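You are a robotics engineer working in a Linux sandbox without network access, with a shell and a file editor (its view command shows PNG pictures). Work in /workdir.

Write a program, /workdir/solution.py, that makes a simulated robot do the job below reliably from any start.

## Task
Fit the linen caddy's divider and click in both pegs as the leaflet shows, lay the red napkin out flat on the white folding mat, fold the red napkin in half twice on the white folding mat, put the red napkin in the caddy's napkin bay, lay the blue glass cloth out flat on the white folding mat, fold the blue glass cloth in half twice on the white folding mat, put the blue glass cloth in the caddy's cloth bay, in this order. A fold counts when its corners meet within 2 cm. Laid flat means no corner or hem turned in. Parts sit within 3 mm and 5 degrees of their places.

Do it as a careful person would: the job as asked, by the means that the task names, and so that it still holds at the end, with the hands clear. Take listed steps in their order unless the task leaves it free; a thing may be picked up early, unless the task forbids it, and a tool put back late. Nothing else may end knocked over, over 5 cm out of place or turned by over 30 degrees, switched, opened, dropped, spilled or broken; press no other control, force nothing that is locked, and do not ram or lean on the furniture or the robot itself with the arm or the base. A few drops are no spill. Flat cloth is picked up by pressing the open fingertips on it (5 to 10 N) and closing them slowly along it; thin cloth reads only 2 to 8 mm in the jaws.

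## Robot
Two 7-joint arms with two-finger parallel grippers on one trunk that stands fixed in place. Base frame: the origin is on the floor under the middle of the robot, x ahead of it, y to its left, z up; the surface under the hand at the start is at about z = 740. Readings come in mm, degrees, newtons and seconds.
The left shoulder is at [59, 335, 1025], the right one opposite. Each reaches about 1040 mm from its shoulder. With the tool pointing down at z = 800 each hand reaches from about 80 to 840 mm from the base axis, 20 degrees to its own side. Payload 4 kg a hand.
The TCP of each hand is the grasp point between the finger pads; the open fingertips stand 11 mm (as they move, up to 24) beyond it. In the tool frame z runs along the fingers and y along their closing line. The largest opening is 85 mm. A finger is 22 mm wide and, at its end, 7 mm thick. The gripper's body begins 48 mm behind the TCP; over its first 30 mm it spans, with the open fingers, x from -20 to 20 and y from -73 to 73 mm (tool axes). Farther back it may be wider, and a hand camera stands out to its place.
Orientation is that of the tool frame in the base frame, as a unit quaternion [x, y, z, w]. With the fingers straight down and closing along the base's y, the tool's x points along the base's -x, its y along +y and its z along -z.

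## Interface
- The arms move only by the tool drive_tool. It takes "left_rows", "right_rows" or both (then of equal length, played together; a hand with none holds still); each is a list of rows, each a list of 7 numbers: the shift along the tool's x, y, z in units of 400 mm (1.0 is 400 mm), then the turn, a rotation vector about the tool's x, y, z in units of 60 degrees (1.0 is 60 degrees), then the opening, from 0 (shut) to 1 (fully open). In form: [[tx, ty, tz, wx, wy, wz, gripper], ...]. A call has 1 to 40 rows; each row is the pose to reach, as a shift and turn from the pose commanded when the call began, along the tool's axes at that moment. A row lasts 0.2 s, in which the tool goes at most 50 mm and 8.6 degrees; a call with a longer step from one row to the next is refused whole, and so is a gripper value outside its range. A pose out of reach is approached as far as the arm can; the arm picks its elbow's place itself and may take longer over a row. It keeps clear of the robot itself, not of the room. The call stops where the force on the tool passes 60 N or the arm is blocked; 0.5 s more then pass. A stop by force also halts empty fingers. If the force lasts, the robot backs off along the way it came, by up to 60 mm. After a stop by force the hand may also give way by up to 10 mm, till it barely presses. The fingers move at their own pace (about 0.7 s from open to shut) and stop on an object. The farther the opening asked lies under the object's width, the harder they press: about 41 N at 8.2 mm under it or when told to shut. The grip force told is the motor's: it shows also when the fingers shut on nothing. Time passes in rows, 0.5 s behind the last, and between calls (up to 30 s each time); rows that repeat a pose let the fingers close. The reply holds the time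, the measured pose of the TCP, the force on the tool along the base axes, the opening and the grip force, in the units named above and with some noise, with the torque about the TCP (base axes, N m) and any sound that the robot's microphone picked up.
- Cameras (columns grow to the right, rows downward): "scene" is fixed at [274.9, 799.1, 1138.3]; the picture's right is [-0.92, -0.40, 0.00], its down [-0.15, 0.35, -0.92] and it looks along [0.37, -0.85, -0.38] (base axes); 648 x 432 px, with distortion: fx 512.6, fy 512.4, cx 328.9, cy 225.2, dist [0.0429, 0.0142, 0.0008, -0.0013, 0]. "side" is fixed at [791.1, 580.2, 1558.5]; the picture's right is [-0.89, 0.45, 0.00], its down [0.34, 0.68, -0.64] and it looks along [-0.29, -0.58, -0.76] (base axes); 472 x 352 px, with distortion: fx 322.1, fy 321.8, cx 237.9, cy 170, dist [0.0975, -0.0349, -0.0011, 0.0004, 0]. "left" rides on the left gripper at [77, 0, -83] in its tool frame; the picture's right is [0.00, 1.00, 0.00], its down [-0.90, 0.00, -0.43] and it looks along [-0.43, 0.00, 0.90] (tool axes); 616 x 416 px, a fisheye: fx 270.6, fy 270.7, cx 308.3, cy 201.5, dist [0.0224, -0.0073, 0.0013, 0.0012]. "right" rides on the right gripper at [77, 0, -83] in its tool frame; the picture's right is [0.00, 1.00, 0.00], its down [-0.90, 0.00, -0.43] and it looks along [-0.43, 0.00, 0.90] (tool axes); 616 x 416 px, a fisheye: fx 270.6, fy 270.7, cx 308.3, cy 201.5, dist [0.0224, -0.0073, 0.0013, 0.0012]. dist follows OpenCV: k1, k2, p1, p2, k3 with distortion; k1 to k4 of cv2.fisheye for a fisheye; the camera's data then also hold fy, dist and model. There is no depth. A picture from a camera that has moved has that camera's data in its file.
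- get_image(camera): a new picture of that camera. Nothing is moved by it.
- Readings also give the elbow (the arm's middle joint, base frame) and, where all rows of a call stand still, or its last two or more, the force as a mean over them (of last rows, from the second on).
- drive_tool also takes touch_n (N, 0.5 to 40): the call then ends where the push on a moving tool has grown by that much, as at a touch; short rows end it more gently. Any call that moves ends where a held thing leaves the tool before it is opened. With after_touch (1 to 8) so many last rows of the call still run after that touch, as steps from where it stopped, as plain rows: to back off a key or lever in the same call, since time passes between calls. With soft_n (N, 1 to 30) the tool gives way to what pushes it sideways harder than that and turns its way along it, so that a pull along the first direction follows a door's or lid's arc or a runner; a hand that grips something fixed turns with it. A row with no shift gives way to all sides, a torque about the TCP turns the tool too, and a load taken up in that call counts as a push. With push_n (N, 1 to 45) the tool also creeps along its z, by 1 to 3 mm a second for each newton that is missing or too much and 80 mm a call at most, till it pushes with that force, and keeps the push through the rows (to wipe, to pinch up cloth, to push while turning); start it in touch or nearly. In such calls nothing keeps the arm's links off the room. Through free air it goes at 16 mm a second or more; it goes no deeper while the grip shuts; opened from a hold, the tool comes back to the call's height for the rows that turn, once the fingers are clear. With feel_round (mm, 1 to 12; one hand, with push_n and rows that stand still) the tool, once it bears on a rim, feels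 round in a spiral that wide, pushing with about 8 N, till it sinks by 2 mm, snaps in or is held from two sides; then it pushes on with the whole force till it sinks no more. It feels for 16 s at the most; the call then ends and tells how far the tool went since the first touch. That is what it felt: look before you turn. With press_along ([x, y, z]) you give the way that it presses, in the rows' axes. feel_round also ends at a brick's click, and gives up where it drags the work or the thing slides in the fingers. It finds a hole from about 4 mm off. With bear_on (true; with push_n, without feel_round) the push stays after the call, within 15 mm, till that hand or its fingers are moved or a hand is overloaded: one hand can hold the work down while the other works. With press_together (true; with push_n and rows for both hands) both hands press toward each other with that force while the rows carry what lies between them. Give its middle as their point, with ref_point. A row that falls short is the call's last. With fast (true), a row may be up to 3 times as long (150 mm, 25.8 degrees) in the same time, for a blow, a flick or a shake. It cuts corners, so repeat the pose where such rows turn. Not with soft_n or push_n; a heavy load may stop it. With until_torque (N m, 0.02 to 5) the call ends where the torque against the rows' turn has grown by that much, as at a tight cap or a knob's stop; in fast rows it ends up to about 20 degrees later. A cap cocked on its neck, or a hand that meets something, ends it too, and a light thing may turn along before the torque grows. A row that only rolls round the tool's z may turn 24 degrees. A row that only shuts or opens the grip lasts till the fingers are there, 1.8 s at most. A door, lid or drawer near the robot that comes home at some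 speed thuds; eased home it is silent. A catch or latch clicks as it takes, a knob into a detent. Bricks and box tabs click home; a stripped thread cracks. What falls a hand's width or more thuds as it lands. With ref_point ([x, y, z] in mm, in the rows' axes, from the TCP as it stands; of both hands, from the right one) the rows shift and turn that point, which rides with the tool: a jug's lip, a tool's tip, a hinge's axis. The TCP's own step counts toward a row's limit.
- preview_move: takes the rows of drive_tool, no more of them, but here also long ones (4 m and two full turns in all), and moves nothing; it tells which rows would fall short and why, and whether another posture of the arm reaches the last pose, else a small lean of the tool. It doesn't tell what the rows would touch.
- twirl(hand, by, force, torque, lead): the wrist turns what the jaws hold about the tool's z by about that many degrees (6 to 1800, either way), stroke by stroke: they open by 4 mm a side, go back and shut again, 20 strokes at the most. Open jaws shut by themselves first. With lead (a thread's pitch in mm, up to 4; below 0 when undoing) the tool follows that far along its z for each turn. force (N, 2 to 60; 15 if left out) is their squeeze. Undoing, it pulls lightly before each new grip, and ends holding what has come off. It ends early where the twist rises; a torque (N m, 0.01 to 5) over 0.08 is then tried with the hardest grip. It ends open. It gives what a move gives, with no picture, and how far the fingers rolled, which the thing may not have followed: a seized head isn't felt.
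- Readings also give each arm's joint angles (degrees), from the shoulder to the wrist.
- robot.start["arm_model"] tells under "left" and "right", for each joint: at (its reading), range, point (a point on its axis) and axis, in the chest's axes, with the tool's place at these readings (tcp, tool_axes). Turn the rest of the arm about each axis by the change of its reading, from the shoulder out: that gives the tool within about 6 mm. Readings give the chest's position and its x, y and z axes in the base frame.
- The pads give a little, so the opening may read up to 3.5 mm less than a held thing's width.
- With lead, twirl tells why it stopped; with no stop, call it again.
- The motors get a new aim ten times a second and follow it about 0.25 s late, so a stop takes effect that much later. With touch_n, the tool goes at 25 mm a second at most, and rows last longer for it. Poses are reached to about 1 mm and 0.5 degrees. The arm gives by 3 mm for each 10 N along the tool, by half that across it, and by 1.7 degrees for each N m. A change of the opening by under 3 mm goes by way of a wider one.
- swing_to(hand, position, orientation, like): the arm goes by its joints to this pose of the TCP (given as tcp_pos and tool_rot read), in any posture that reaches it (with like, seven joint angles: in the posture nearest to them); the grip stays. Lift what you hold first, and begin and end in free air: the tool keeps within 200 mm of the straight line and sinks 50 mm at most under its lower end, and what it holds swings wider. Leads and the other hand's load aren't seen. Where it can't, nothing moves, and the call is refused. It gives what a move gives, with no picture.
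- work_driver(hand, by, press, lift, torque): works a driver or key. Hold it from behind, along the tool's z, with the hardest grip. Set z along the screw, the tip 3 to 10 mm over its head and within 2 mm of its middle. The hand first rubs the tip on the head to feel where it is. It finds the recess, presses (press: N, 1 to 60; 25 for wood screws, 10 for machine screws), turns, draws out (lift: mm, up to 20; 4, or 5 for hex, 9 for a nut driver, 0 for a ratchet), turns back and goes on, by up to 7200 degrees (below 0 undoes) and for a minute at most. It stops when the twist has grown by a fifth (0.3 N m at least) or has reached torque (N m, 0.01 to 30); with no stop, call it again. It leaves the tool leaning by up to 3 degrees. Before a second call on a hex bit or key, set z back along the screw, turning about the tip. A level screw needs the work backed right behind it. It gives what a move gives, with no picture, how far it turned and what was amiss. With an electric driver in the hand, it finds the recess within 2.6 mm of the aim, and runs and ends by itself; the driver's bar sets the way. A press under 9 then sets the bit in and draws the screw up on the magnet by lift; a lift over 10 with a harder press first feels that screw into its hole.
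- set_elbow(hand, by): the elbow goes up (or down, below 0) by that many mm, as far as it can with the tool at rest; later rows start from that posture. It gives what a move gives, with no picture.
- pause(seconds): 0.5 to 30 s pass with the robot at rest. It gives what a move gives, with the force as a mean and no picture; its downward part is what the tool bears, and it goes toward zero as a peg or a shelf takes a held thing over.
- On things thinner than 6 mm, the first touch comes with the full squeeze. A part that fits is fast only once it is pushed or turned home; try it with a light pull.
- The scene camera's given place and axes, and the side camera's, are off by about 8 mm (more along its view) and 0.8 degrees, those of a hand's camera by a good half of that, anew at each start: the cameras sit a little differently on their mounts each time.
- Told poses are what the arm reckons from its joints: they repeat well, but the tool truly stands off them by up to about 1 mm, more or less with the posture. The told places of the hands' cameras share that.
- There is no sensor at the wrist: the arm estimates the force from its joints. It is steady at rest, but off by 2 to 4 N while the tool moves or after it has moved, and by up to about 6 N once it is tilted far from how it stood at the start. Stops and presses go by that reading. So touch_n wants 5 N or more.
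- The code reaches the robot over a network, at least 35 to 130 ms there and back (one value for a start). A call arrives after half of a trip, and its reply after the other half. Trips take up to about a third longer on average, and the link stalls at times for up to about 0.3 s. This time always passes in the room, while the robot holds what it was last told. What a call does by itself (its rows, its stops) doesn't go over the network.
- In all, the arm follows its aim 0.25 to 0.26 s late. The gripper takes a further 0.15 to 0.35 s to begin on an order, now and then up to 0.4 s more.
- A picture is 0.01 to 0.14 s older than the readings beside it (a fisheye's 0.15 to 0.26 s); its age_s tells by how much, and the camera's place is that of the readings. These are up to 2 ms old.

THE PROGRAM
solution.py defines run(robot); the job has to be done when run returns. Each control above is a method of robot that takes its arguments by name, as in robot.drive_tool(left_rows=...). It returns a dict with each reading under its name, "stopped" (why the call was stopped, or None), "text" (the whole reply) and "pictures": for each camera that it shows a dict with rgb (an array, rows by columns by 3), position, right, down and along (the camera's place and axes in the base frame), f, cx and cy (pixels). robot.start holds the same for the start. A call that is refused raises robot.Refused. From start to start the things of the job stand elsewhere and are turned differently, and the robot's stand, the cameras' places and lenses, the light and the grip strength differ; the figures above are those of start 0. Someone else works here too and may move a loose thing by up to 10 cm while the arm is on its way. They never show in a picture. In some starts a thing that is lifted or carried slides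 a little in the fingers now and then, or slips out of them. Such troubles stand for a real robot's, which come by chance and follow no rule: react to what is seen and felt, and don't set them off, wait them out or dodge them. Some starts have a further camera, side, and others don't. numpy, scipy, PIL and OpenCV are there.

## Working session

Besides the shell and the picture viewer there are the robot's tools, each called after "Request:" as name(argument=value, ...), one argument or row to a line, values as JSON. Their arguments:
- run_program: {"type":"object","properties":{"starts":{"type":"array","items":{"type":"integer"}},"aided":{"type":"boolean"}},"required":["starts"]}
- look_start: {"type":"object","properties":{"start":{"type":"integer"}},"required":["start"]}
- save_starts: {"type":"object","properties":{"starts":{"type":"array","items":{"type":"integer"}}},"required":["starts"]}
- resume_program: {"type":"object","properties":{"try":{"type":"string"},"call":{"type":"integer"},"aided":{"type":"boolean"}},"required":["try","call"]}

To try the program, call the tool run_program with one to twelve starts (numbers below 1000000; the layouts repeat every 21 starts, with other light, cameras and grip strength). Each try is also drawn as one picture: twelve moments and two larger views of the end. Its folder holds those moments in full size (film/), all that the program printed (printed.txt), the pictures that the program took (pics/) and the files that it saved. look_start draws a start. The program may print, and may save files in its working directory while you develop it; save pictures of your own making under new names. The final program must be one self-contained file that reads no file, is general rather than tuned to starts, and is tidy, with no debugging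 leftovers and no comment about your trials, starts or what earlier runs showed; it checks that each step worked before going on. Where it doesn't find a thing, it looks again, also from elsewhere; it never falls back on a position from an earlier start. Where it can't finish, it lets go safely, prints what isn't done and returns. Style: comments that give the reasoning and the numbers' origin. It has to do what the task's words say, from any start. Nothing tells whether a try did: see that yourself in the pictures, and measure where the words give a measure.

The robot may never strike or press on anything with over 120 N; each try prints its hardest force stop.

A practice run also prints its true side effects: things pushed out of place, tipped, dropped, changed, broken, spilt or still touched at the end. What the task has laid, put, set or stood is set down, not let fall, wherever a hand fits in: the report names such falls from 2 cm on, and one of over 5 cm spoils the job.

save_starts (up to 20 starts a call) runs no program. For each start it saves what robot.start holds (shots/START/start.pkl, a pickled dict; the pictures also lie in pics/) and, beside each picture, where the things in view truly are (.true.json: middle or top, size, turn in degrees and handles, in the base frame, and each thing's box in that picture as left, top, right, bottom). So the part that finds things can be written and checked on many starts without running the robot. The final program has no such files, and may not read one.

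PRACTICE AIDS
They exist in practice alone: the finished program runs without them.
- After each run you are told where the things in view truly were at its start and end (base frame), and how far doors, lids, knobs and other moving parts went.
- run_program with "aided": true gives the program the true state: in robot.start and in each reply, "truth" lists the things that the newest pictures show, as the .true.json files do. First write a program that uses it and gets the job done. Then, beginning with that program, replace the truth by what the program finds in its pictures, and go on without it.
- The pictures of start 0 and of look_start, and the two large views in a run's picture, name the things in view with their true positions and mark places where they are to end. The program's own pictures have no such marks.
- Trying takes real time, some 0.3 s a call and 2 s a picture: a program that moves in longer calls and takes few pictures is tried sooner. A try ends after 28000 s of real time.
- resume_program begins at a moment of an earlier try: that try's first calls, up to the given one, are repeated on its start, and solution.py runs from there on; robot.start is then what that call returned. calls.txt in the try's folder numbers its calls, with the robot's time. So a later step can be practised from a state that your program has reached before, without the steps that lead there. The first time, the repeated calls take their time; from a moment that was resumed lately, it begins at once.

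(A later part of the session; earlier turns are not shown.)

```bash
cd /workdir; for d in runs/073*; do echo == $d; grep "left behind\|pinched.*W32.*c[0-9]\[" $d/log.txt | grep -B1 "left behind" | grep -v "^--" | cut -c1-130 | head -4; done; python3 dev/sheet.py 400 4 '073*2520/behind*.jpg' '073*2542/behind*.jpg' '073*2565/behind*.jpg' '073*2609/behind*.jpg' '073*2633/behind*.jpg'; cat dev/sheet.py; cat dev/devhead.py
```

```text
== runs/073_start2520
  pinched [('l', 'W32', 'lean0', 1.2)]  l:c2[1, 0, 1] l:c3[0, 7, -10]
  left behind? 0.69 of 45 [0 0 1 5 5 5 5 5 5]  l:c2[0, 0, 1] l:c3[10, 33, -29]
  pinched [('l', 'W32', 'lean3', 1.6)]  l:c2[1, 1, 8] l:c3[-2, 6, -6]
  left behind? 0.76 of 45 [0 0 4 5 5 5 5 5 5]  l:c2[2, 0, 9]
== runs/073_start2542
  pinched [('r', 'W32', 'lean-7', 2.2)]  r:c0[-1, 5, -1] r:c1[6, 1, 1]
  left behind? 0.98 of 45 [5 5 5 5 5 5 5 5 4]  r:c1[7, 0, 0]
  pinched [('r', 'W32', 'lean0', 2.5)]  r:c1[-4, 1, 3] r:c0[-5, 4, -2]
  left behind? 0.98 of 45 [5 5 5 5 5 5 5 5 4]  r:c1[-4, 1, 3]
== runs/073_start2565
  pinched [('l', 'W32', 'lean0', 2.4)]  l:c0[8, 0, 2] l:c3[-6, -14, 2]
  left behind? 0.60 of 45 [0 0 0 2 5 5 5 5 5]  l:c0[8, 0, 1]
== runs/073_start2587
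== runs/073_start2609
  pinched [('l', 'W32', 'lean-3', 1.6)]  l:c2[0, 0, 4] l:c3[3, -21, -10]
  left behind? 0.98 of 45 [4 5 5 5 5 5 5 5 5]  l:c2[-2, -1, 5]
  pinched [('l', 'W32', 'lean-4', 1.6)]  l:c2[1, 1, 2] l:c3[4, -21, -10]
  left behind? 0.98 of 45 [4 5 5 5 5 5 5 5 5]  l:c2[1, 0, 3]
== runs/073_start2633
  pinched [('l', 'W32', 'lean0', 2.4)]  l:c0[-2, 0, -1] l:c3[3, 0, 7]
  left behind? 0.00 of 45 [0 0 0 0 0 0 0 0 0]  l:c0[-2, 0, 0] l:c3[3, 0, 7]
  left behind? 0.49 of 45 [0 0 1 2 3 4 5 4 3]  l:c3[-1, 1, 7] l:c0[-4, -1, 13]
  left behind? 0.04 of 45 [0 0 0 0 0 0 0 0 2]  l:c3[1, 8, -2] l:c0[-4, 1, 22]
== runs/073_start2656
== runs/073_start2678
== runs/073_start2701
  pinched [('l', 'W32', 'lean0', 1.6)]  l:c1[3, 0, -1] l:c0[-3, -33, -8]
  left behind? 1.00 of 45 [5 5 5 5 5 5 5 5 5]  l:c1[3, 0, -1]
  pinched [('l', 'W32', 'lean0', 1.9)]  l:c1[4, 0, -1] l:c0[-5, -25, -9]
  left behind? 1.00 of 45 [5 5 5 5 5 5 5 5 5]  l:c1[5, 0, -1]
== runs/073_start2725
  pinched [('r', 'W32', 'lean-3', 1.5)]  r:c1[4, 1, 20] r:c0[-10, 31, -15]
  left behind? 0.58 of 45 [0 0 0 2 4 5 5 5 5]  r:c1[3, 1, 20]
== runs/073_start2747
  pinched [('l', 'W32', 'lean-3', 1.6)]  l:c1[3, 0, 14] l:c0[1, 26, -11]
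  left behind? 1.00 of 45 [5 5 5 5 5 5 5 5 5]  l:c1[2, -1, 14]
  pinched [('l', 'W32', 'lean-3', 1.6)]  l:c1[-2, 0, 15] l:c0[-3, 25, -14]
  left behind? 0.96 of 45 [3 5 5 5 5 5 5 5 5]  l:c1[-1, 0, 15]
== runs/073_start2763
  pinched [('r', 'W32', 'lean-7', 2.0)]  r:c0[-3, 0, 2] r:c1[4, 26, -14]
  left behind? 0.91 of 45 [5 5 5 5 5 5 5 4 2]  r:c0[-3, 0, 2]
  pinched [('r', 'W32', 'lean0', 2.0)]  r:c0[-2, 0, 6] r:c1[-6, 22, -14]
  left behind? 0.89 of 45 [3 4 5 5 5 5 5 5 3]  r:c0[-2, 0, 6]
import sys,glob,cv2,numpy as np,os
fs=[f for a in sys.argv[3:] for f in sorted(glob.glob('/workdir/runs/'+a),key=os.path.getmtime)]
H=int(sys.argv[1]); n=int(sys.argv[2]); ims=[]
for f in fs:
    im=cv2.imread(f); 
    if 'snap' in f and 'scene' in f: im=im[100:400,130:530]
    im=cv2.resize(im,(int(im.shape[1]*H/im.shape[0]),H)); cv2.putText(im,os.path.basename(f)[:-4],(3,H-5),0,0.5,(0,255,255),1); ims.append(im)
rows=[np.hstack(ims[k:k+n]) for k in range(0,len(ims),n)]; W=max(r.shape[1] for r in rows)
cv2.imwrite('/workdir/view/a.png',np.vstack([np.pad(r,((0,0),(0,W-r.shape[1]),(0,0))) for r in rows]))

# ---- dev helpers
import time, os, sys, json, pickle
np.set_printoptions(precision=1, suppress=True, linewidth=200)
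def show(b,h,tag=''):
    s=b.state; print(tag,h,'t',s['time_s'],'p',s[h+'_tcp_pos'],'F',s[h+'_contact_force'],'o',s[h+'_opening'],'gf',s[h+'_grasp_force'],'q',np.round(s[h+'_joint angles']).astype(int).tolist(), ('STOP '+s['stopped'][:90]) if s['stopped'] else '')
def truth(b,name):
    for t in b.state.get('truth',[]):
        if t['name']==name: return t
def T(b,N,tag=''):
    t=truth(b,N); print(tag,'t=%.1f'%b.state['time_s'],t and (np.array(t['own_corners']).astype(int).tolist(),t['lies_open'],t['top_z']))
def loadpic(f):
    c={k:(np.array(v) if isinstance(v,list) else v) for k,v in json.load(open(f.replace('.png','.json'))).items()}
    c['rgb']=cv2.imread(f)[...,::-1].copy(); return c
def ortho(c,x0,x1,y0,y1,z,res=1.0):
    xs=np.arange(x1,x0,-res); ys=np.arange(y1,y0,-res); X,Y=np.meshgrid(xs,ys,indexing='ij')
    uv=project(c,np.stack([X,Y,np.full_like(X,z)],-1)).astype(np.float32)
    return cv2.remap(c['rgb'],uv[...,0],uv[...,1],cv2.INTER_CUBIC)
_logf=None
def log(*a):
    global _logf
    if _logf is None: _logf=open('log.txt','w')
    _logf.write(' '.join(str(x) for x in a)+'\n'); _logf.flush()
_print=print
print=log
def tool_of(c):
    F=camera_axes(c); M=np.array([[0,1,0],[-.9,0,-.43],[-.43,0,.9]]).T; M/=np.linalg.norm(M,axis=0); R=F@np.linalg.inv(M); return c['position']-R@[77,0,-83],R
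def loadhand(f,err=None,g=85):
    c=loadpic(f); p,R=tool_of(c)
    if err is not None: c=remounted(c,err)
    c['free']=free_pixels(c,p,R,g); return c
_mounts={}
def tool_at(c,s,h):
    if (s,h) not in _mounts:
        st=pickle.load(open('/workdir/shots/%d/start.pkl'%s,'rb')); c0=st['pictures'][h]; R=Rotation.from_quat(st[h+'_tool_rot']).as_matrix()
        _mounts[s,h]=(R.T@(np.array(c0['position'])-st[h+'_tcp_pos']),R.T@camera_axes(c0),st[h+'_opening'])
    t,M,g=_mounts[s,h]; R=Rotation.from_matrix(camera_axes(c)@np.linalg.inv(M)).as_matrix(); return c['position']-R@t,R,g
def probe(bench,what,tag=''):
    b=bench.bot
    if 'truth' not in b.state: return
    n={'red':'red marker peg','blue':'blue marker peg','divider':'caddy divider'}[what]
    b.picture('scene'); t=truth(b,n); c=truth(b,'linen caddy')
    print('   TRUTH',tag,what,t and (t['centre'],t['yaw'],t['tilt']),'caddy',c and (c['centre'][:2],c['yaw']))
def log(*a,end='\n'):
    global _logf
    if _logf is None: _logf=open('log.txt','w')
    _logf.write(' '.join(str(x) for x in a)+end); _logf.flush()
print=log
_NAMES={'red':'red napkin','blue':'blue glass cloth'}
_n=[0]; _last={}
def cloth_truth(bench):
    t=truth(bench.bot,_NAMES[bench.colour]) if 'truth' in bench.bot.state else None
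    return t
def spreads(c):
    d=lambda i,j:int(np.linalg.norm(c[i]-c[j]))
    return [d(0,1),d(1,2),d(2,3),d(3,0),d(0,2),d(1,3)]
def cloth_probe(bench,tag):
    t=cloth_truth(bench)
    if t:
        c=np.array(t['own_corners']); print('  TRUTH',tag,'t=%.0f'%bench.bot.state['time_s'],(c-at(bench.mat,742)).astype(int).tolist(),'open',t['lies_open'],'top',int(t['top_z'])-742,'d',spreads(c))
def sketch(bench,colour,cam,outline,target):
    _n[0]+=1; bench.colour=colour
    v=TopView(cam,target,260,744,1.0); im=np.ascontiguousarray(v.rgb[::-1,::-1,::-1])
    px=lambda p:(int(round(519-(p[1]-v.origin[1]))),int(round(519-(p[0]-v.origin[0]))))
    t=cloth_truth(bench)
    if outline is not None:
        for p in outline.rim[::3]: cv2.circle(im,px(p),0,(0,255,0),-1)
    if t:
        for k,p in enumerate(t['own_corners']): cv2.circle(im,px(p),4,(0,255,255),1); cv2.putText(im,'%d:%d'%(k,p[2]-742),(px(p)[0]+5,px(p)[1]),0,0.5,(0,0,0),1)
    cv2.putText(im,'%d t%.0f %s'%(_n[0],bench.bot.state['time_s'],t and t['lies_open']),(5,25),0,0.8,(255,0,255),2)
    _last.update(im=im,px=px,name='look%02d.jpg'%_n[0]); cv2.imwrite(_last['name'],im)
    pickle.dump(dict(colour=colour,rim=outline and outline.rim,truth=t,mat=bench.mat,cam={k:x for k,x in cam.items() if k not in ('red','blue','white','grey','light')},tint=bench.eyes.tint[cam['hand']],target=target),open('look%02d.pkl'%_n[0],'wb'))
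    print('LOOK',_n[0],colour,outline and 'area %.2f box %s whole %s'%(outline.area/CLOTH_SIDES[colour].prod(),length(outline.box-np.roll(outline.box,1,0))[:2],outline.whole)); cloth_probe(bench,'')
def mark(bench,tag,grips,odds):
    t=cloth_truth(bench); near=[]
    for g in grips:
        cv2.arrowedLine(_last['im'],_last['px'](g.edge-g.outside*g.inward),_last['px'](g.edge+(g.width-g.outside)*g.inward),(255,0,255),2)
        if t: d=length((np.array(t['own_corners'])-g.edge)[:,:2]); o=np.array(t['own_corners'])[d.argmin()]-g.edge; near.append(('c%d'%d.argmin(),int(o@g.inward),int(o@np.cross(UP,g.inward)),'z%d'%(o[2]+g.edge[2]-742)))
    cv2.putText(_last['im'],tag,(5,510),0,0.7,(255,0,255),2); cv2.imwrite(_last['name'],_last['im'])
    print(' MOVE',tag,np.round(odds,2).tolist(),near)
def checkpoint(bench,tag):
    api=bench.bot.api; ov=bench.overview; al=bench.eyes.album; st=bench.bot.state
    bench.bot.api=None; bench.overview=[]; bench.eyes.album={h:[None]*8 for h in HANDS}; bench.bot.state={k:v for k,v in st.items() if k!='pictures'}
    d={k:v for k,v in bench.__dict__.items() if k not in ('bot','eyes','caddy')}
    pickle.dump(dict(empty=bench.bot.empty,bench=d,caddy=bench.caddy.__dict__,error=bench.eyes.error,tint=bench.eyes.tint,arm_model=st['arm_model']),open('bench.pkl','wb'))
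    bench.bot.api=api; bench.overview=ov; bench.eyes.album=al; bench.bot.state=st
    print('CHECKPOINT',tag,'t',st['time_s'],'real %.0f'%(time.time()-_t0),'cpu %.0f'%time.process_time())
_t0=time.time()
def restored(robot,folder):
    d=pickle.load(open('/workdir/runs/%s/bench.pkl'%folder,'rb')); robot.start.setdefault('arm_model',d['arm_model']); robot.start.setdefault('pictures',{})
    bench=Bench(robot); bench.__dict__.update(d['bench']); bench.caddy=Caddy.__new__(Caddy); bench.caddy.__dict__.update(d['caddy'])
    bench.bot.empty=d.get('empty',bench.bot.empty); bench.eyes.error,bench.eyes.tint=d['error'],d['tint']; bench.eyes.album={h:[None]*8 for h in HANDS}
    return bench
def own(bench): return np.array(cloth_truth(bench)['own_corners'])
def joints(bench,tag=''): print('   q',tag,{h[0]:np.round(bench.bot.state[h+'_joint angles']).astype(int).tolist() for h in HANDS})
def in_jaws(bench,hands):
    t=cloth_truth(bench); out=''
    if t:
        for h in hands:
            d=(np.array(t['own_corners'])-bench.bot.tips(h))@bench.bot.axes(h); o=np.argsort(length(d))
            for k in [o[0]]+[j for j in o[1:] if length(d[j])<45]: out+=' %s:c%d%s'%(h[0],k,(d[k]*[1,1,-1]).round().astype(int).tolist())
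    return out
def START():
    import re
    m=re.search(r'start(\d+)',os.getcwd()); return int(m.group(1)) if m else -1
P=dict(short=2,drag_x=-30,until=260,tipW=32,wider=9,press=12,stow='spine',spineW=46,iron=1.5,ironF=8,beyond=True,first=(50,38,2.2),second=[(50,42,4)],level1=8,level2=12,fsmooth=True)
def defects(bench,corners,gaps):
    t=cloth_truth(bench)
    if t is None or corners is None: return
    out=''
    for k,c in enumerate(np.array(t['own_corners'])):
        j=length((corners-c)[:,:2]).argmin(); u=unit(corners.mean(0)-corners[j]); d=c-corners[j]; m=corners[j]-bench.mat
        out+=' c%d%s%s(in %.0f side %.0f z %.0f gap %.0f)'%(k,'NF'[int(m[0]>0)],'RL'[int(m[1]>0)],d@u,d@np.cross(UP,u),c[2]-742,gaps[j])
    print('  DEFECTS',out,'d',spreads(np.array(t['own_corners']))[:4],'open',t['lies_open'])
def jaw_pictures(bench,hands,tag):
    if 'truth' not in bench.bot.state: return
    for h in hands:
        cam=bench.eyes.look(h); _n.append(0); b=bench.bot
        d=(own(bench)-b.tips(h))@b.axes(h)*[1,1,-1]
        pickle.dump(dict(cam={k:x for k,x in cam.items() if k not in ('red','blue','white','grey','light')},tint=bench.eyes.tint[h],colour=bench.colour,d=d,o=b.opening(h),tag=tag),open('jaw%02d.pkl'%len(_n),'wb'))
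def close_up(bench,point,tag):
    if 'truth' not in bench.bot.state: return
    h='left' if point[1]>bench.mat[1] else 'right'
    try:
        bench.alone(h); cam=bench.eyes.view(h,point,190)
    except Setback: return
    pickle.dump(dict(cam={k:x for k,x in cam.items() if k not in ('red','blue','white','grey','light')},tint=bench.eyes.tint[h],colour=bench.colour,corners=own(bench),point=point),open('close_%s.pkl'%tag,'wb'))
ROUNDS=14
MASKS=[]
def report(bench,tag,outline):
    t=cloth_truth(bench); c,g=outline.corners(); out='%s t=%.0f sides %s'%(tag,bench.bot.state['time_s'],length(c-np.roll(c,1,0)).round().astype(int).tolist())
    if t:
        T=np.array(t['own_corners']); D=length((T[:,None]-T)[...,:2]); Z=(T[:,2]-742).astype(int).tolist()
        if tag=='ONCE':
            pr=min(([(0,1),(3,2)],[(0,3),(1,2)]),key=lambda pr:sum(D[p] for p in pr)); out+=' ERR %s'%[(p,(T[p[1]]-T[p[0]]).round().astype(int).tolist()) for p in pr]
        else: out+=' SPREAD xy %.0f 3d %.0f %s'%(D.max(),length(T[:,None]-T).max(),(T-T.mean(0))[:,:2].round().astype(int).tolist())
        out+=' z %s top %d'%(Z,t['top_z']-742)
    if tag=='STOWED': L=bench.caddy.local(outline.rim)-bench.caddy.local(bench.caddy.bay(bench.colour)); out+=' in bay %s %s'%(L.min(0)[:2].round(),L.max(0)[:2].round())
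    print(out); checkpoint(bench,tag)
P.update(short=2,first=(20,40,2.2),second=[(20,41,3.6),(22,42,3.6)],level1=5,level2=9,stow='hem',stowW=42,stowalong=22,stowdrop=4.5)
_L={}
def layers(bench,grips,way):
    """note which corners a fold moves"""
    t=cloth_truth(bench)
    if not t: return
    c=own(bench); order=np.argsort(c@way)
    if t['lies_open']>0.7:
        _L.clear(); _L['first']=way; _L['pairs']={}
        for h,g in grips.items():
            top=min(order[:2],key=lambda k:length(c[k]-g.edge)); side=np.cross(UP,way); side=side*np.sign(side@(c[top]-c.mean(0)))
            _L['pairs'][h]=(top,max(order[2:],key=lambda k:c[k]@side),side)
    elif 'pairs' in _L:
        _L['second']=way; a,b=sorted(_L['pairs'].values(),key=lambda p:-p[2]@way); _L['stack']=[a[1],a[0],b[0],b[1]]
def report(bench,tag,outline):
    t=cloth_truth(bench); c,g=outline.corners(); out='%s t=%.0f sides %s'%(tag,bench.bot.state['time_s'],length(c-np.roll(c,1,0)).round().astype(int).tolist())
    if t and 'pairs' in _L:
        T=np.array(t['own_corners']); D=length((T[:,None]-T)[...,:2]); Z=(T[:,2]-742).astype(int)
        if tag=='ONCE':
            for h,(a,b,side) in sorted(_L['pairs'].items()): d=T[a]-T[b]; out+=' %s(ahead %.0f in %.0f z %d/%d)'%(h[0],d@_L['first'],-d@side,Z[a],Z[b])
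        elif 'stack' in _L:
            S=_L['stack']; out+=' SPREAD xy %.0f 3d %.0f'%(D.max(),length(T[:,None]-T).max())
            ax=np.array([_L['second'],_L['first']]) if tag=='TWICE' else np.eye(3)[:2]
            out+=' L2-4 %s z %s'%(((T[S[1:]]-T[S[0]])@ax.T).round().astype(int).tolist(),Z[S].tolist())
        out+=' top %d'%(t['top_z']-742)
    if tag=='STOWED': L=bench.caddy.local(outline.rim)-bench.caddy.local(bench.caddy.bay(bench.colour)); out+=' in bay %s %s'%(L.min(0)[:2].round(),L.max(0)[:2].round())
    print(out); checkpoint(bench,tag)
def cs(bench, tag):
    if not cloth_truth(bench): return
    T = own(bench) - at(bench.mat, 742); print(' ', tag, 't%.0f' % bench.bot.state['time_s'], T.round().astype(int).tolist(), 'top', int(cloth_truth(bench)['top_z'] - 742), 'd', spreads(T), 'open', cloth_truth(bench)['lies_open'])
def snap(bench, tag, cams=('scene', 'side')):
    for c in cams:
        try: cv2.imwrite('snap%02d_%s_%s.png' % (len(_n), tag, c), bench.bot.picture(c)['rgb'][..., ::-1])
        except Exception as e: pass
    _n.append(0)
def own_or_none(bench): return own(bench) if cloth_truth(bench) else None
def moved(bench, before, shifts):
    if before is not None: print('   nudged', [s[:2].round().astype(int).tolist() for s in shifts], '->', (own(bench) - before).round().astype(int).tolist())
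def felt(bench, asked, heights):
    T = own_or_none(bench); out = ''
    for h, (point, inwards) in asked.items():
        out += ' | %s %.1f F%.0f' % (h[0], heights[h], bench.bot.force(h)[2])
        if T is not None and len(inwards): out += ' %s' % [int(min((point - c) @ n for n in inwards)) for c in T if length((c - point)[:2]) < 90]
    print('   felt', out)
P.update(nudgeF=5)
ROUNDS=30
P.update(first=(20,40,10,2.2),second=[(22,41,7,3.3),(18,42,8,3.6)],stand1=23,stand2=17,level1=6,level2=9,press=12,press2=15,trial=1,peels=1,closed=1,until=330)
P.update(cap=500)
def caddy_probe(bench):
    c=truth(bench.bot,'linen caddy')
    if c:
        print('   caddy seen', (bench.caddy.middle+0*bench.caddy.y)[:2].round(1), '%.1f'%bearing(bench.caddy.x), 'true', c['centre'][:2], c['yaw'], bench.pegged)
DROPS=[]
def dev_drop(bench,hand,what):
    for d in DROPS:
        if d[0]==what:
            DROPS.remove(d); b=bench.bot; print('DEV DROP',d)
            b.move(hand,b.place(hand)+np.array(d[1],float), turn(UP,d[2])@b.axes(hand)); b.drive({hand:[(b.place(hand)+[k*8,0,k*3],b.axes(hand),40) for k in range(5)]}); b.pause(1)
            raise Setback('it slid from the fingers')
def own_or_none(bench): return own(bench) if getattr(bench,'colour',None) and cloth_truth(bench) else None

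def dev_drop(bench,hand,what):
    for d in DROPS:
        if d[0]==what:
            DROPS.remove(d); b=bench.bot; print('DEV DROP',d)
            p=b.place(hand)+np.array(d[1],float); R=b.arm[hand].eased([p],turn([0,1,0],d[3] if len(d)>3 else 0)@turn(UP,d[2])@b.axes(hand))
            b.move(hand,p,R); b.drive({hand:[(b.place(hand)+[-k*8,0,k*3],b.axes(hand),40) for k in range(5)]}); b.pause(1)
            raise Setback('it slid from the fingers')
def stack(bench, tag):
    t=cloth_truth(bench)
    if not t or 'pairs' not in _L: return
    T=np.array(t['own_corners']); Z=(T[:,2]-742).astype(int); out='   %s t%.0f'%(tag,bench.bot.state['time_s'])
    if 'stack' not in _L:
        for h,(a,b,side) in sorted(_L['pairs'].items()): d=T[a]-T[b]; out+=' %s(ahead %.0f in %.0f z %d/%d)'%(h[0],d@_L['first'],-d@side,Z[a],Z[b])
    else:
        S=_L['stack']; ax=np.array([_L['second'],_L['first']])
        out+=' SPREAD 3d %.0f L2-4 %s z %s'%(length(T[:,None]-T).max(),((T[S[1:]]-T[S[0]])@ax.T).round().astype(int).tolist(),Z[S].tolist())
    print(out)
def close_up(bench,point,tag):
    if 'truth' not in bench.bot.state: return
    h='left' if point[1]>bench.mat[1]+50 else 'right'
    try:
        bench.alone(h); cam=bench.eyes.view(h,at(point,744),150)
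    except Setback: return
    pickle.dump(dict(cam={k:x for k,x in cam.items() if k not in ('red','blue','white','grey','light')},tint=bench.eyes.tint[h],colour=bench.colour,corners=own(bench),point=point,L=dict(_L)),open('close_%s%d.pkl'%(tag,bench.bot.state['time_s']),'wb'))
P.update(first=((32,32),(17,17),4),second=((32,40),(16,30),0),give=8,pitch=20,level1=5,level2=8,prefer=30,aligns=2,closeups=True,press2=12)
P.update(first=((32,32),(17,17),(3,3)),second=((32,40),(17,30),(-4,0)),aligns=3,drawF=5,stowW=38,closeups=False)
def layers(bench,grips,way):
    """note which corners a fold moves"""
    t=cloth_truth(bench)
    if not t: return
    c=own(bench); order=np.argsort(c@way)
    if t['lies_open']>0.7:
        _L.clear(); _L['first']=way; _L['pairs']={}
        for h,g in grips.items():
            top=min(order[:2],key=lambda k:length(c[k]-g.edge)); side=np.cross(UP,way); side=side*np.sign(side@(c[top]-c.mean(0)))
            _L['pairs'][h]=(top,max(order[2:],key=lambda k:c[k]@side),side)
    elif 'pairs' in _L:
        _L['second']=way; a,b=sorted(_L['pairs'].values(),key=lambda p:-p[2]@way); _L['stack']=[a[1],a[0],b[0],b[1]]
```

```bash
cd /workdir; cat src/75_hands.py src/78_touch.py
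```

```text
# ---------------------------------------------------------------- handling cloth

# A point of a hand's course. `tips` are places for the fingertips' lowest point, all with the same
# tool axes. The fingers close along `way`. `pitch` puts the wrist ahead along the way and `roll` to
# the left of it; each degree that reach takes from the pitch costs `firm`.
Station = collections.namedtuple('Station', 'tips way pitch firm opening roll care', defaults=(0, 0, 0))
# A pinch: the outer finger lands `outside` an edge and the inner one `width` mm farther `inward`.
# Of that width the outer finger covers `sweep`. It is lower by `drop`, which lets it scrape the mat.
# A leaning fingertip scrapes with one corner only, so each square degree of lean costs `care`.
Grip = collections.namedtuple('Grip', 'edge inward width outside sweep drop care')

LAYER = 1.2  # the thickness of cloth under a fingertip
WIPE = 38.0
LEANS = np.arange(-44, 45, 4.0)


def edge_grip(bench, edge, inward, width, outside=6, drop=2.2):
    """A pinch on the cloth's edge. The wider it is, the better it holds and the more it kinks the cloth.

    The inner finger holds the cloth still and the outer one sweeps, but only as far as the mat's
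    edge if it lands beside the mat: it would catch on that step."""
    steps = np.arange(0, width + 1, 2.0)
    ends = edge + (steps[:, None, None] - outside) * inward + np.outer([-11, 11], np.cross(UP, inward))
    inside = (MAT_HALF - np.abs((ends - bench.mat) @ bench.mat_axes)[..., :2]).min(2).max(1)
    catches = inside[0] < 2 and inside.max() > -2
    return Grip(edge, inward, width, outside, steps[np.argmax(inside > -4)] if catches else width, drop,
                np.interp(width, (44, 52), (0.15, 0.03)))


def anchor(grip):
    """Where the fingers meet."""
    return grip.edge + (grip.sweep - grip.outside) * grip.inward


def pinch_station(bench, grip):
    outer, inner = (grip.edge + (along - grip.outside) * grip.inward for along in (0, grip.width))
    drop = grip.drop + bench.floor(inner) - bench.floor(outer)
    return Station([at((outer + inner) / 2, bench.floor(outer))], grip.inward, -np.degrees(drop / grip.width), 4, grip.width, 0, grip.care)


def release_station(tips, way, pitch=15, wipe=WIPE):
    """Pinched cloth stands upright in the jaws; pitched ahead, it falls forward when they open."""
    return Station([tips, tips + wipe * way], way, pitch, 0.6, 16)


def hand_options(bench, hand, course, facing, liked):
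    """For each lean about the closing line that the hand may grip with: its cost and the poses along a course.

    `liked` is the lean of a grip that is already made."""
    arm, every = bench.bot.arm[hand], np.arange(len(LEANS))
    gripping = LEANS if liked is None else np.full(len(LEANS), liked)
    total, chosen, wound = (0.4 * np.abs(gripping) + course[0].care * gripping ** 2) * (liked is None), [], None
    for tips, way, pitch, firm, opening, roll, _ in course:
        # Only in free air may the hand roll otherwise than wished.
        changes, rolls = grid(np.arange(-60, 61, 5) if firm < 1 else [0],
                              roll + np.arange(-45, 46, 15) if firm < 0.3 else [roll]).T
        axes = turn(np.cross(UP, way), pitch + changes) @ tool(bearing(way) + 90 * facing, LEANS[:, None] - facing * rolls)
        offsets = -TIP * axes[..., 2] + (np.abs(axes[..., 2, :2]) @ [11, opening / 2 + 4])[..., None] * UP
        cost = firm * np.abs(changes) + 0.12 * np.abs(rolls - roll)
        for point in tips:
            cost = cost + np.interp(arm.slack(point + offsets, axes), (-300, 6, 60), (900, 1, 0))
            if point[2] < CADDY_FLOOR + 70:
                cost = cost + np.interp(clearance(point + offsets, axes, opening, bench.obstacles()), (-40, 1, 6), (1500, 25, 0))
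        # A change of lean twists the cloth in the jaws, and the last joint can't pass from one of its ends to the other.
        twist = np.abs(LEANS - gripping[:, None])[..., None]
        cost = cost + (1e3 * twist if firm >= 1 else firm * (0.2 * twist + 0.012 * twist ** 2))
        last_joint = arm.wrist(tips[0] + offsets, axes)[3]
        cost = cost + np.interp(np.abs(last_joint), (110, 135, 160), (0, 2, 15))
        if wound is not None:
            cost = cost + np.maximum(np.abs(last_joint - wound[:, None, None]) - 100, 0)
        if not chosen and liked is not None:
            cost = cost + 1e3 * (every[:, None] != every)[..., None]
        best = np.unravel_index(cost.reshape(len(LEANS), -1).argmin(1), last_joint.shape)
        total, wound = total + cost[(every, *best)], last_joint[best]
        chosen.append([(tips[0] + offset, rot, None) for offset, rot in zip(offsets[best], axes[best])])
    return list(zip(total, zip(*chosen)))


def plan(bench, courses, facings=None, leans=None, room=28):
    """The cheapest poses along one or two hands' courses that keep the arms apart, and their cost.

    Two courses end together. A facing is 1 for the camera left of the way and -1 for right."""
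    options = [sorted((option for facing in ((1, -1) if facings is None else facings[hand])
                       for option in hand_options(bench, hand, course, facing, leans[hand] if leans else None)),
                      key=lambda option: option[0])[:20] for hand, course in courses.items()]
    for choice in sorted(itertools.product(*options), key=lambda choice: sum(cost for cost, _ in choice)):
        poses = {hand: list(option[1]) for hand, option in zip(courses, choice)}
        if len(poses) == 1 or all(bench.bot.gap(*pair) > room for pair in zip(poses['left'][::-1], poses['right'][::-1])):
            return sum(cost for cost, _ in choice), poses
    return np.inf, None


def lean_of(axes):
    return np.degrees(np.arcsin(axes[2, 0]))


def facing_of(axes, way):
    return 1 if np.cross(way, axes[:, 0])[2] > 0 else -1


def facing_away(grips):
    """Facings that keep two hands' cameras on their outer sides."""
    middle = np.mean([anchor(grip) for grip in grips.values()], 0)
    return {h: (1 if np.cross(grip.inward, anchor(grip) - middle)[2] > 0 else -1,) for h, grip in grips.items()}


def hover(bench, grips, poses):
    """Go above the first poses of the courses, and tell whether the robot finds all of them in reach."""
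    bot = bench.bot
    for hand in set(HANDS) - set(grips):
        bench.alone(HANDS[hand == 'left'])
    # Hands that work side by side turn into their poses farther apart.
    middle = np.mean([poses[h][0][0] for h in grips], 0)
    aside = {h: unit(poses[h][0][0] - middle) * max(110 - length(poses[h][0][0] - middle), 0) for h in grips}
    bot.travel({h: (poses[h][0][0] + aside[h] + 60 * UP, poses[h][0][1], grip.width) for h, grip in grips.items()})
    bot.go({h: [(poses[h][0][0] + 35 * UP, None, None)] for h in grips}, step=30, rest=1)
    bot.raise_elbows(grips)
    joints(bench, 'hover')  #DEV
    return bot.reaches(poses)


def first_in_reach(bench, options, dearest=150):
    """Hover for the cheapest of (cost, grips, poses, ...) that the robot can carry out, and return it."""
    for option in sorted(options, key=lambda option: option[0])[:4]:
        if option[0] < dearest and hover(bench, *option[1:3]):
            return option
    raise Setback('the arms would not reach')


def pinch(bench, grips, poses, press=12):
    """Press the open fingertips down and close them slowly, then lift a little to see that they hold."""
    bot = bench.bot
    for attempt in range(3):
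        # A miss has pushed the edge in, so the next try is wider on that side.
        widths = {h: grip.width + 9 * attempt for h, grip in grips.items()}
        sweeps = {h: (2 * grip.sweep / grip.width - 1) * grip.inward for h, grip in grips.items()}
        starts = {h: (poses[h][0][0] + 3.6 * attempt * sweeps[h], poses[h][0][1], widths[h]) for h in grips}
        if attempt and any(clearance(*start, bench.obstacles()) < 1 for start in starts.values()):
            break
        bot.go({h: [(place + rise * UP, axes, width) for rise in (22, 22, 22, 4)[0 if attempt else 2:]]
                for h, (place, axes, width) in starts.items()}, step=30, rest=1)
        first = dict(widths)  #DEV
        for _ in range(3):
            # A row that only shuts would last till the fingers are there, hence the 0.3 mm to and fro.
            widths = {h: bot.opening(h) for h in grips}
            shares = np.r_[0, 0, np.linspace(0, 1, 3 + int(max(widths.values()) / 5)), 1]
            if not bot.drive({h: [(bot.place(h) + 0.42 * widths[h] * share * sweeps[h] + 0.3 * (k % 2) * grip.inward,
                                   bot.axes(h), widths[h] * (1 - share)) for k, share in enumerate(shares)]
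                              for h, grip in grips.items()}, push_n=press)['stopped']:
                break
        # The first 4 mm only take the push off, which lets the jaws finish closing.
        bot.drive({h: [(bot.place(h) + rise * UP, bot.axes(h), 0) for rise in (4, 4.3, 4)] for h in grips})
        if any(bot.opening(h) > 20 for h in grips):
            bot.go({h: [(None, None, widths[h]), (bot.place(h) + 60 * UP, None, None)] for h in grips})
            raise Setback('the fingers caught on something hard')
        bot.drive({h: [(bot.place(h) + rise * UP + rise / 2 * sweeps[h], bot.axes(h), 0) for rise in (8, 15, 15)] for h in grips})
        print('  pinched', [(h[0], 'W%d' % first[h], 'lean%d' % lean_of(bot.axes(h)), bot.opening(h)) for h in grips], in_jaws(bench, grips))  #DEV
        grips = {h: grip for h, grip in grips.items() if not bot.holding(h, 1.15)}
        if not grips:
            return
    raise Setback('the fingers missed the cloth')


def room_ahead(bench, place, axes, opening, way, wanted):
    """How much of a wanted way a hand can go before it comes within 3 mm of the caddy or the holder."""
    steps = np.arange(0, wanted + 1, 2.0)
    blocked = clearance(place + steps[:, None] * way, axes, opening, bench.obstacles()) < 3
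    return steps[max(blocked.argmax() - 1, 0)] if blocked.any() else wanted


def release(bench, ways, wipe=WIPE):
    """Open while moving on, so that the rear finger stays behind the cloth and then strokes it down."""
    bot = bench.bot
    starts = {h: bot.place(h) for h in ways}
    room = {h: room_ahead(bench, starts[h], bot.axes(h), 16, way, wipe) for h, way in ways.items()}
    bot.drive({h: [(starts[h] + min(ahead, room[h]) * way, bot.axes(h), 16) for ahead in (0, 1, 3, 5, 6, 6)] for h, way in ways.items()})
    bot.go({h: [(starts[h] + room[h] * way + rise * UP, None, None) for rise in (0, 30)] for h, way in ways.items()}, step=12)


def smoothing_station(bench, pin, outward, layers):
    """The sweeping finger is pitched up enough to pass over the layers without dragging them."""
    return Station([at(pin + along * outward, bench.floor(pin) + 0.3 + LAYER * layers) for along in (4, 35)],
                   outward, -0.8 - 0.4 * layers, 4, 70, 0, 0.03)


def smooth(bench, pins, layers=1):
    """Hold the cloth down with one finger and sweep the other one outward over it, by opening the jaws.

    That turns down what stands up, opens what is turned in on top and draws out ridges, all without
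    shifting the cloth. `pins` lists (where the holding finger goes, the way outward); two hands
    work at a time where they can."""
    bot, pins = bench.bot, list(pins)

    def pose(hand, opening, rise):
        station, axes = stations[hand], poses[hand][0][1]
        across = axes[:, 1] * np.sign(axes[:, 1] @ station.way)
        return (station.tips[0] + (opening / 2 - 4) * across - finger_reach(opening) * axes[:, 2]
                + (11 * abs(axes[2, 0]) + rise) * UP, axes)

    while pins:
        options = []
        for shares in [{h: 0} for h in HANDS] + [dict(zip(HANDS, pair)) for k in range(1, len(pins)) for pair in ((0, k), (k, 0))]:
            if len(shares) == 1 or (pins[shares['left']][0] - pins[shares['right']][0])[1] > 120:
                stations = {h: smoothing_station(bench, *pins[k], layers) for h, k in shares.items()}
                cost, poses = plan(bench, {h: [station] for h, station in stations.items()})
                options.append((cost - 12 * len(shares), shares, stations, poses))
        cost, shares, stations, poses = min(options, key=lambda option: option[0])
        pins = [pin for k, pin in enumerate(pins) if k not in shares.values()]
        if cost > 60:
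            print('  smooth skipped', round(cost))  #DEV
            continue
        bot.travel({h: (*pose(h, 8, 30), 8) if h in shares else bot.parked(h) for h in HANDS}, level=830)
        bot.go({h: [(*pose(h, 8, 4), 8)] for h in shares}, step=25, rest=1)
        # The fingers begin a row later than the arm, so they are told a row earlier.
        openings = np.r_[8, 8, 8, np.linspace(8, 70, 13), 70, 70]
        bot.drive({h: [(*pose(h, before, 4 - 0.3 * (k % 2)), opening) for k, (before, opening) in enumerate(zip(openings, openings[1:]))]
                   for h in shares}, push_n=P['ironF'])
        print('  smoothed', round(cost), [(h[0], 'lean%d' % lean_of(bot.axes(h)), 'z%.1f' % (bot.place(h) - pose(h, 70, 0)[0])[2], bot.opening(h), bot.force(h).round().tolist()) for h in shares], bot.state['stopped'] or '')  #DEV
        bot.go({h: [(bot.place(h) + 30 * UP, None, None)] for h in shares}, step=25)


def drag(bench, hand):
    """Let the cloth hang from one hand and lay it out toward the right, so that a corner trails on the mat."""
    bot = bench.bot
    start, end = bench.on_mat(10, 135), bench.on_mat(P['drag_x'], -215)
    way = unit(end - start)
    # The longest hang is the diagonal, 420 mm.
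    course = [Station([start + (end - start) * share + rise * UP], way, 10, 0.1)
              for share, rise in ((0, 420), (0.05, 330), (0.45, 150), (0.86, 45))]
    poses = plan(bench, {hand: course + [release_station(end + 6 * UP, way, 25)]}, leans={hand: 0})[1][hand]
    bot.travel({hand: poses[0]}, rest=2, level=1020)
    bot.raise_elbows([hand])
    bot.go({hand: poses[1:]}, step=35)
    head = bot.tips(hand)
    release(bench, {hand: way})
    return head, way


def put_down(bench):
    """After a setback: lay down whatever cloth is still held, and lift the hands clear."""
    bot = bench.bot
    high = [h for h in HANDS if bot.holding(h) and bot.tips(h)[2] > CADDY_RIM + 30]
    try:
        if len(high) == 2:
            # The plain way for two hands: ahead and down as far as they get, without turning.
            shift = bench.on_mat(110, -20, MAT_TOP + 25) - (bot.tips('left') + bot.tips('right')) / 2
            bot.drive({h: bot.between(bot.pose(h), (bot.place(h) + shift, bot.axes(h), 0), 16) for h in HANDS})
            high = [h for h in HANDS if bot.tips(h)[2] > CADDY_RIM + 30][-1:]
        free = [h for h in HANDS if h not in high]
        bot.go({h: [(None, None, max(bot.asked[h], 25))] for h in free}, rest=3)
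        bot.travel({h: bot.parked(h) for h in free})
        for hand in high:
            drag(bench, hand)
    except Setback as trouble:
        print('  put_down:', trouble)  #DEV
        for hand in HANDS:
            if bot.holding(hand):
                place, axes, _ = bot.pose(hand)
                level = CADDY_RIM + 60 if clearance(at(place, MAT_TOP + 45), axes, 30, bench.obstacles()) < 5 else MAT_TOP + 45
                bot.drive({hand: bot.between(bot.pose(hand), (at(place, level), axes, 0), 14)})
            bot.drive({hand: [(bot.place(hand) + rise * UP, bot.axes(hand), 40) for rise in (0, 0, 0, 30, 60)]})


# ---------------------------------------------------------------- fingertip work

FACE = grid(np.arange(-11, 12, 2), np.arange(-7, 8, 2), TIP)  # the end of the shut fingers, in the tool frame


def share_out(bench, regions, way):
    """Who works on each region (a list of points) with shut fingertips, and with which tool axes.

    Returns turns, each {hand: (index of the region, axes)}. Two hands work at once where they can."""
    def best(shares):
        cost, poses = min((plan(bench, {h: [Station(regions[k], closing, 0, 0.6, 2, 0, 0.02)] for h, k in shares.items()}, room=50)
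                           for closing in (way, np.cross(UP, way))), key=lambda option: option[0])
        return cost, poses and {h: (k, poses[h][0][1]) for h, k in shares.items()}

    singles = [min((best({h: k}) for h in HANDS), key=lambda option: option[0]) for k in range(len(regions))]
    print('   share', [round(c) for c, _ in singles])  #DEV
    if max(cost for cost, _ in singles) > 150:
        raise Unreached('no fingertip gets there')
    options = [(sum(cost for cost, _ in singles) + 25, [turn for _, turn in singles])]
    if len(regions) == 2 and length(np.array(regions[0])[:, None] - regions[1]).min() > 170:
        for order in itertools.permutations(range(2)):
            if (regions[order[0]][0] - regions[order[1]][0])[1] > -60:
                cost, together = best(dict(zip(HANDS, order)))
                options.append((cost, [together]))
    return min(options, key=lambda option: option[0])[1]


def touching(point, axes):
    """The TCP's place at which the shut fingertips stand on a point. Leaning, they touch with one edge."""
    face = FACE @ axes.T
    return point - at(face[face[:, 2] < face[:, 2].min() + LAYER / 2].mean(0), face[:, 2].min())


def approach(bench, poses):
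    """Bring shut fingertips 28 mm over where they will touch, above any standing tip. A hand without work is parked."""
    bot = bench.bot
    above = {h: (place + 28 * UP, axes, 0) for h, (place, axes) in poses.items()}
    if all(length(bot.place(h) - above[h][0]) < 110 and np.abs(bot.axes(h) - above[h][1]).max() < 0.1 for h in above):
        bot.go({h: [(at(bot.place(h), above[h][0][2]), None, 0), above[h]] for h in above}, step=32)
    else:
        bot.travel({h: above.get(h) or bot.parked(h) for h in HANDS}, level=860, rest=1)


def lift_off(bench, hands):
    """The first millimetres go slowly: they take off the push, and with it the arm's sideways strain."""
    bot = bench.bot
    bot.drive({h: [(bot.place(h) + rise * UP, bot.axes(h), 0) for rise in (2, 4, 12, 28)] for h in hands})


def nudge(bench, shifts, way, force):
    """Press a fingertip on the cloth at each point and slide it by its shift.

    The pads grip cloth better than the mat does, and the mat better than cloth, so only the top layer follows."""
    bot = bench.bot
    for turn in share_out(bench, [[point, point + shift] for point, shift in shifts], way):
        poses = {h: (touching(shifts[k][0], axes), axes) for h, (k, axes) in turn.items()}
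        approach(bench, poses)
        count = min(2 + int(max(length(shifts[k][1]) for k, _ in turn.values()) / 4), 30)
        before = own_or_none(bench)  #DEV
        bot.drive({h: [(poses[h][0] + rise * UP + share * shifts[k][1], axes, 0)
                       for rise, share in [(16, 0)] + [(7, share) for share in np.r_[[0] * 4, np.linspace(0, 1, count), 1]]]
                   for h, (k, axes) in turn.items()}, push_n=force)
        lift_off(bench, turn)
        moved(bench, before, [shifts[k][1] for k, _ in turn.values()])  #DEV
```

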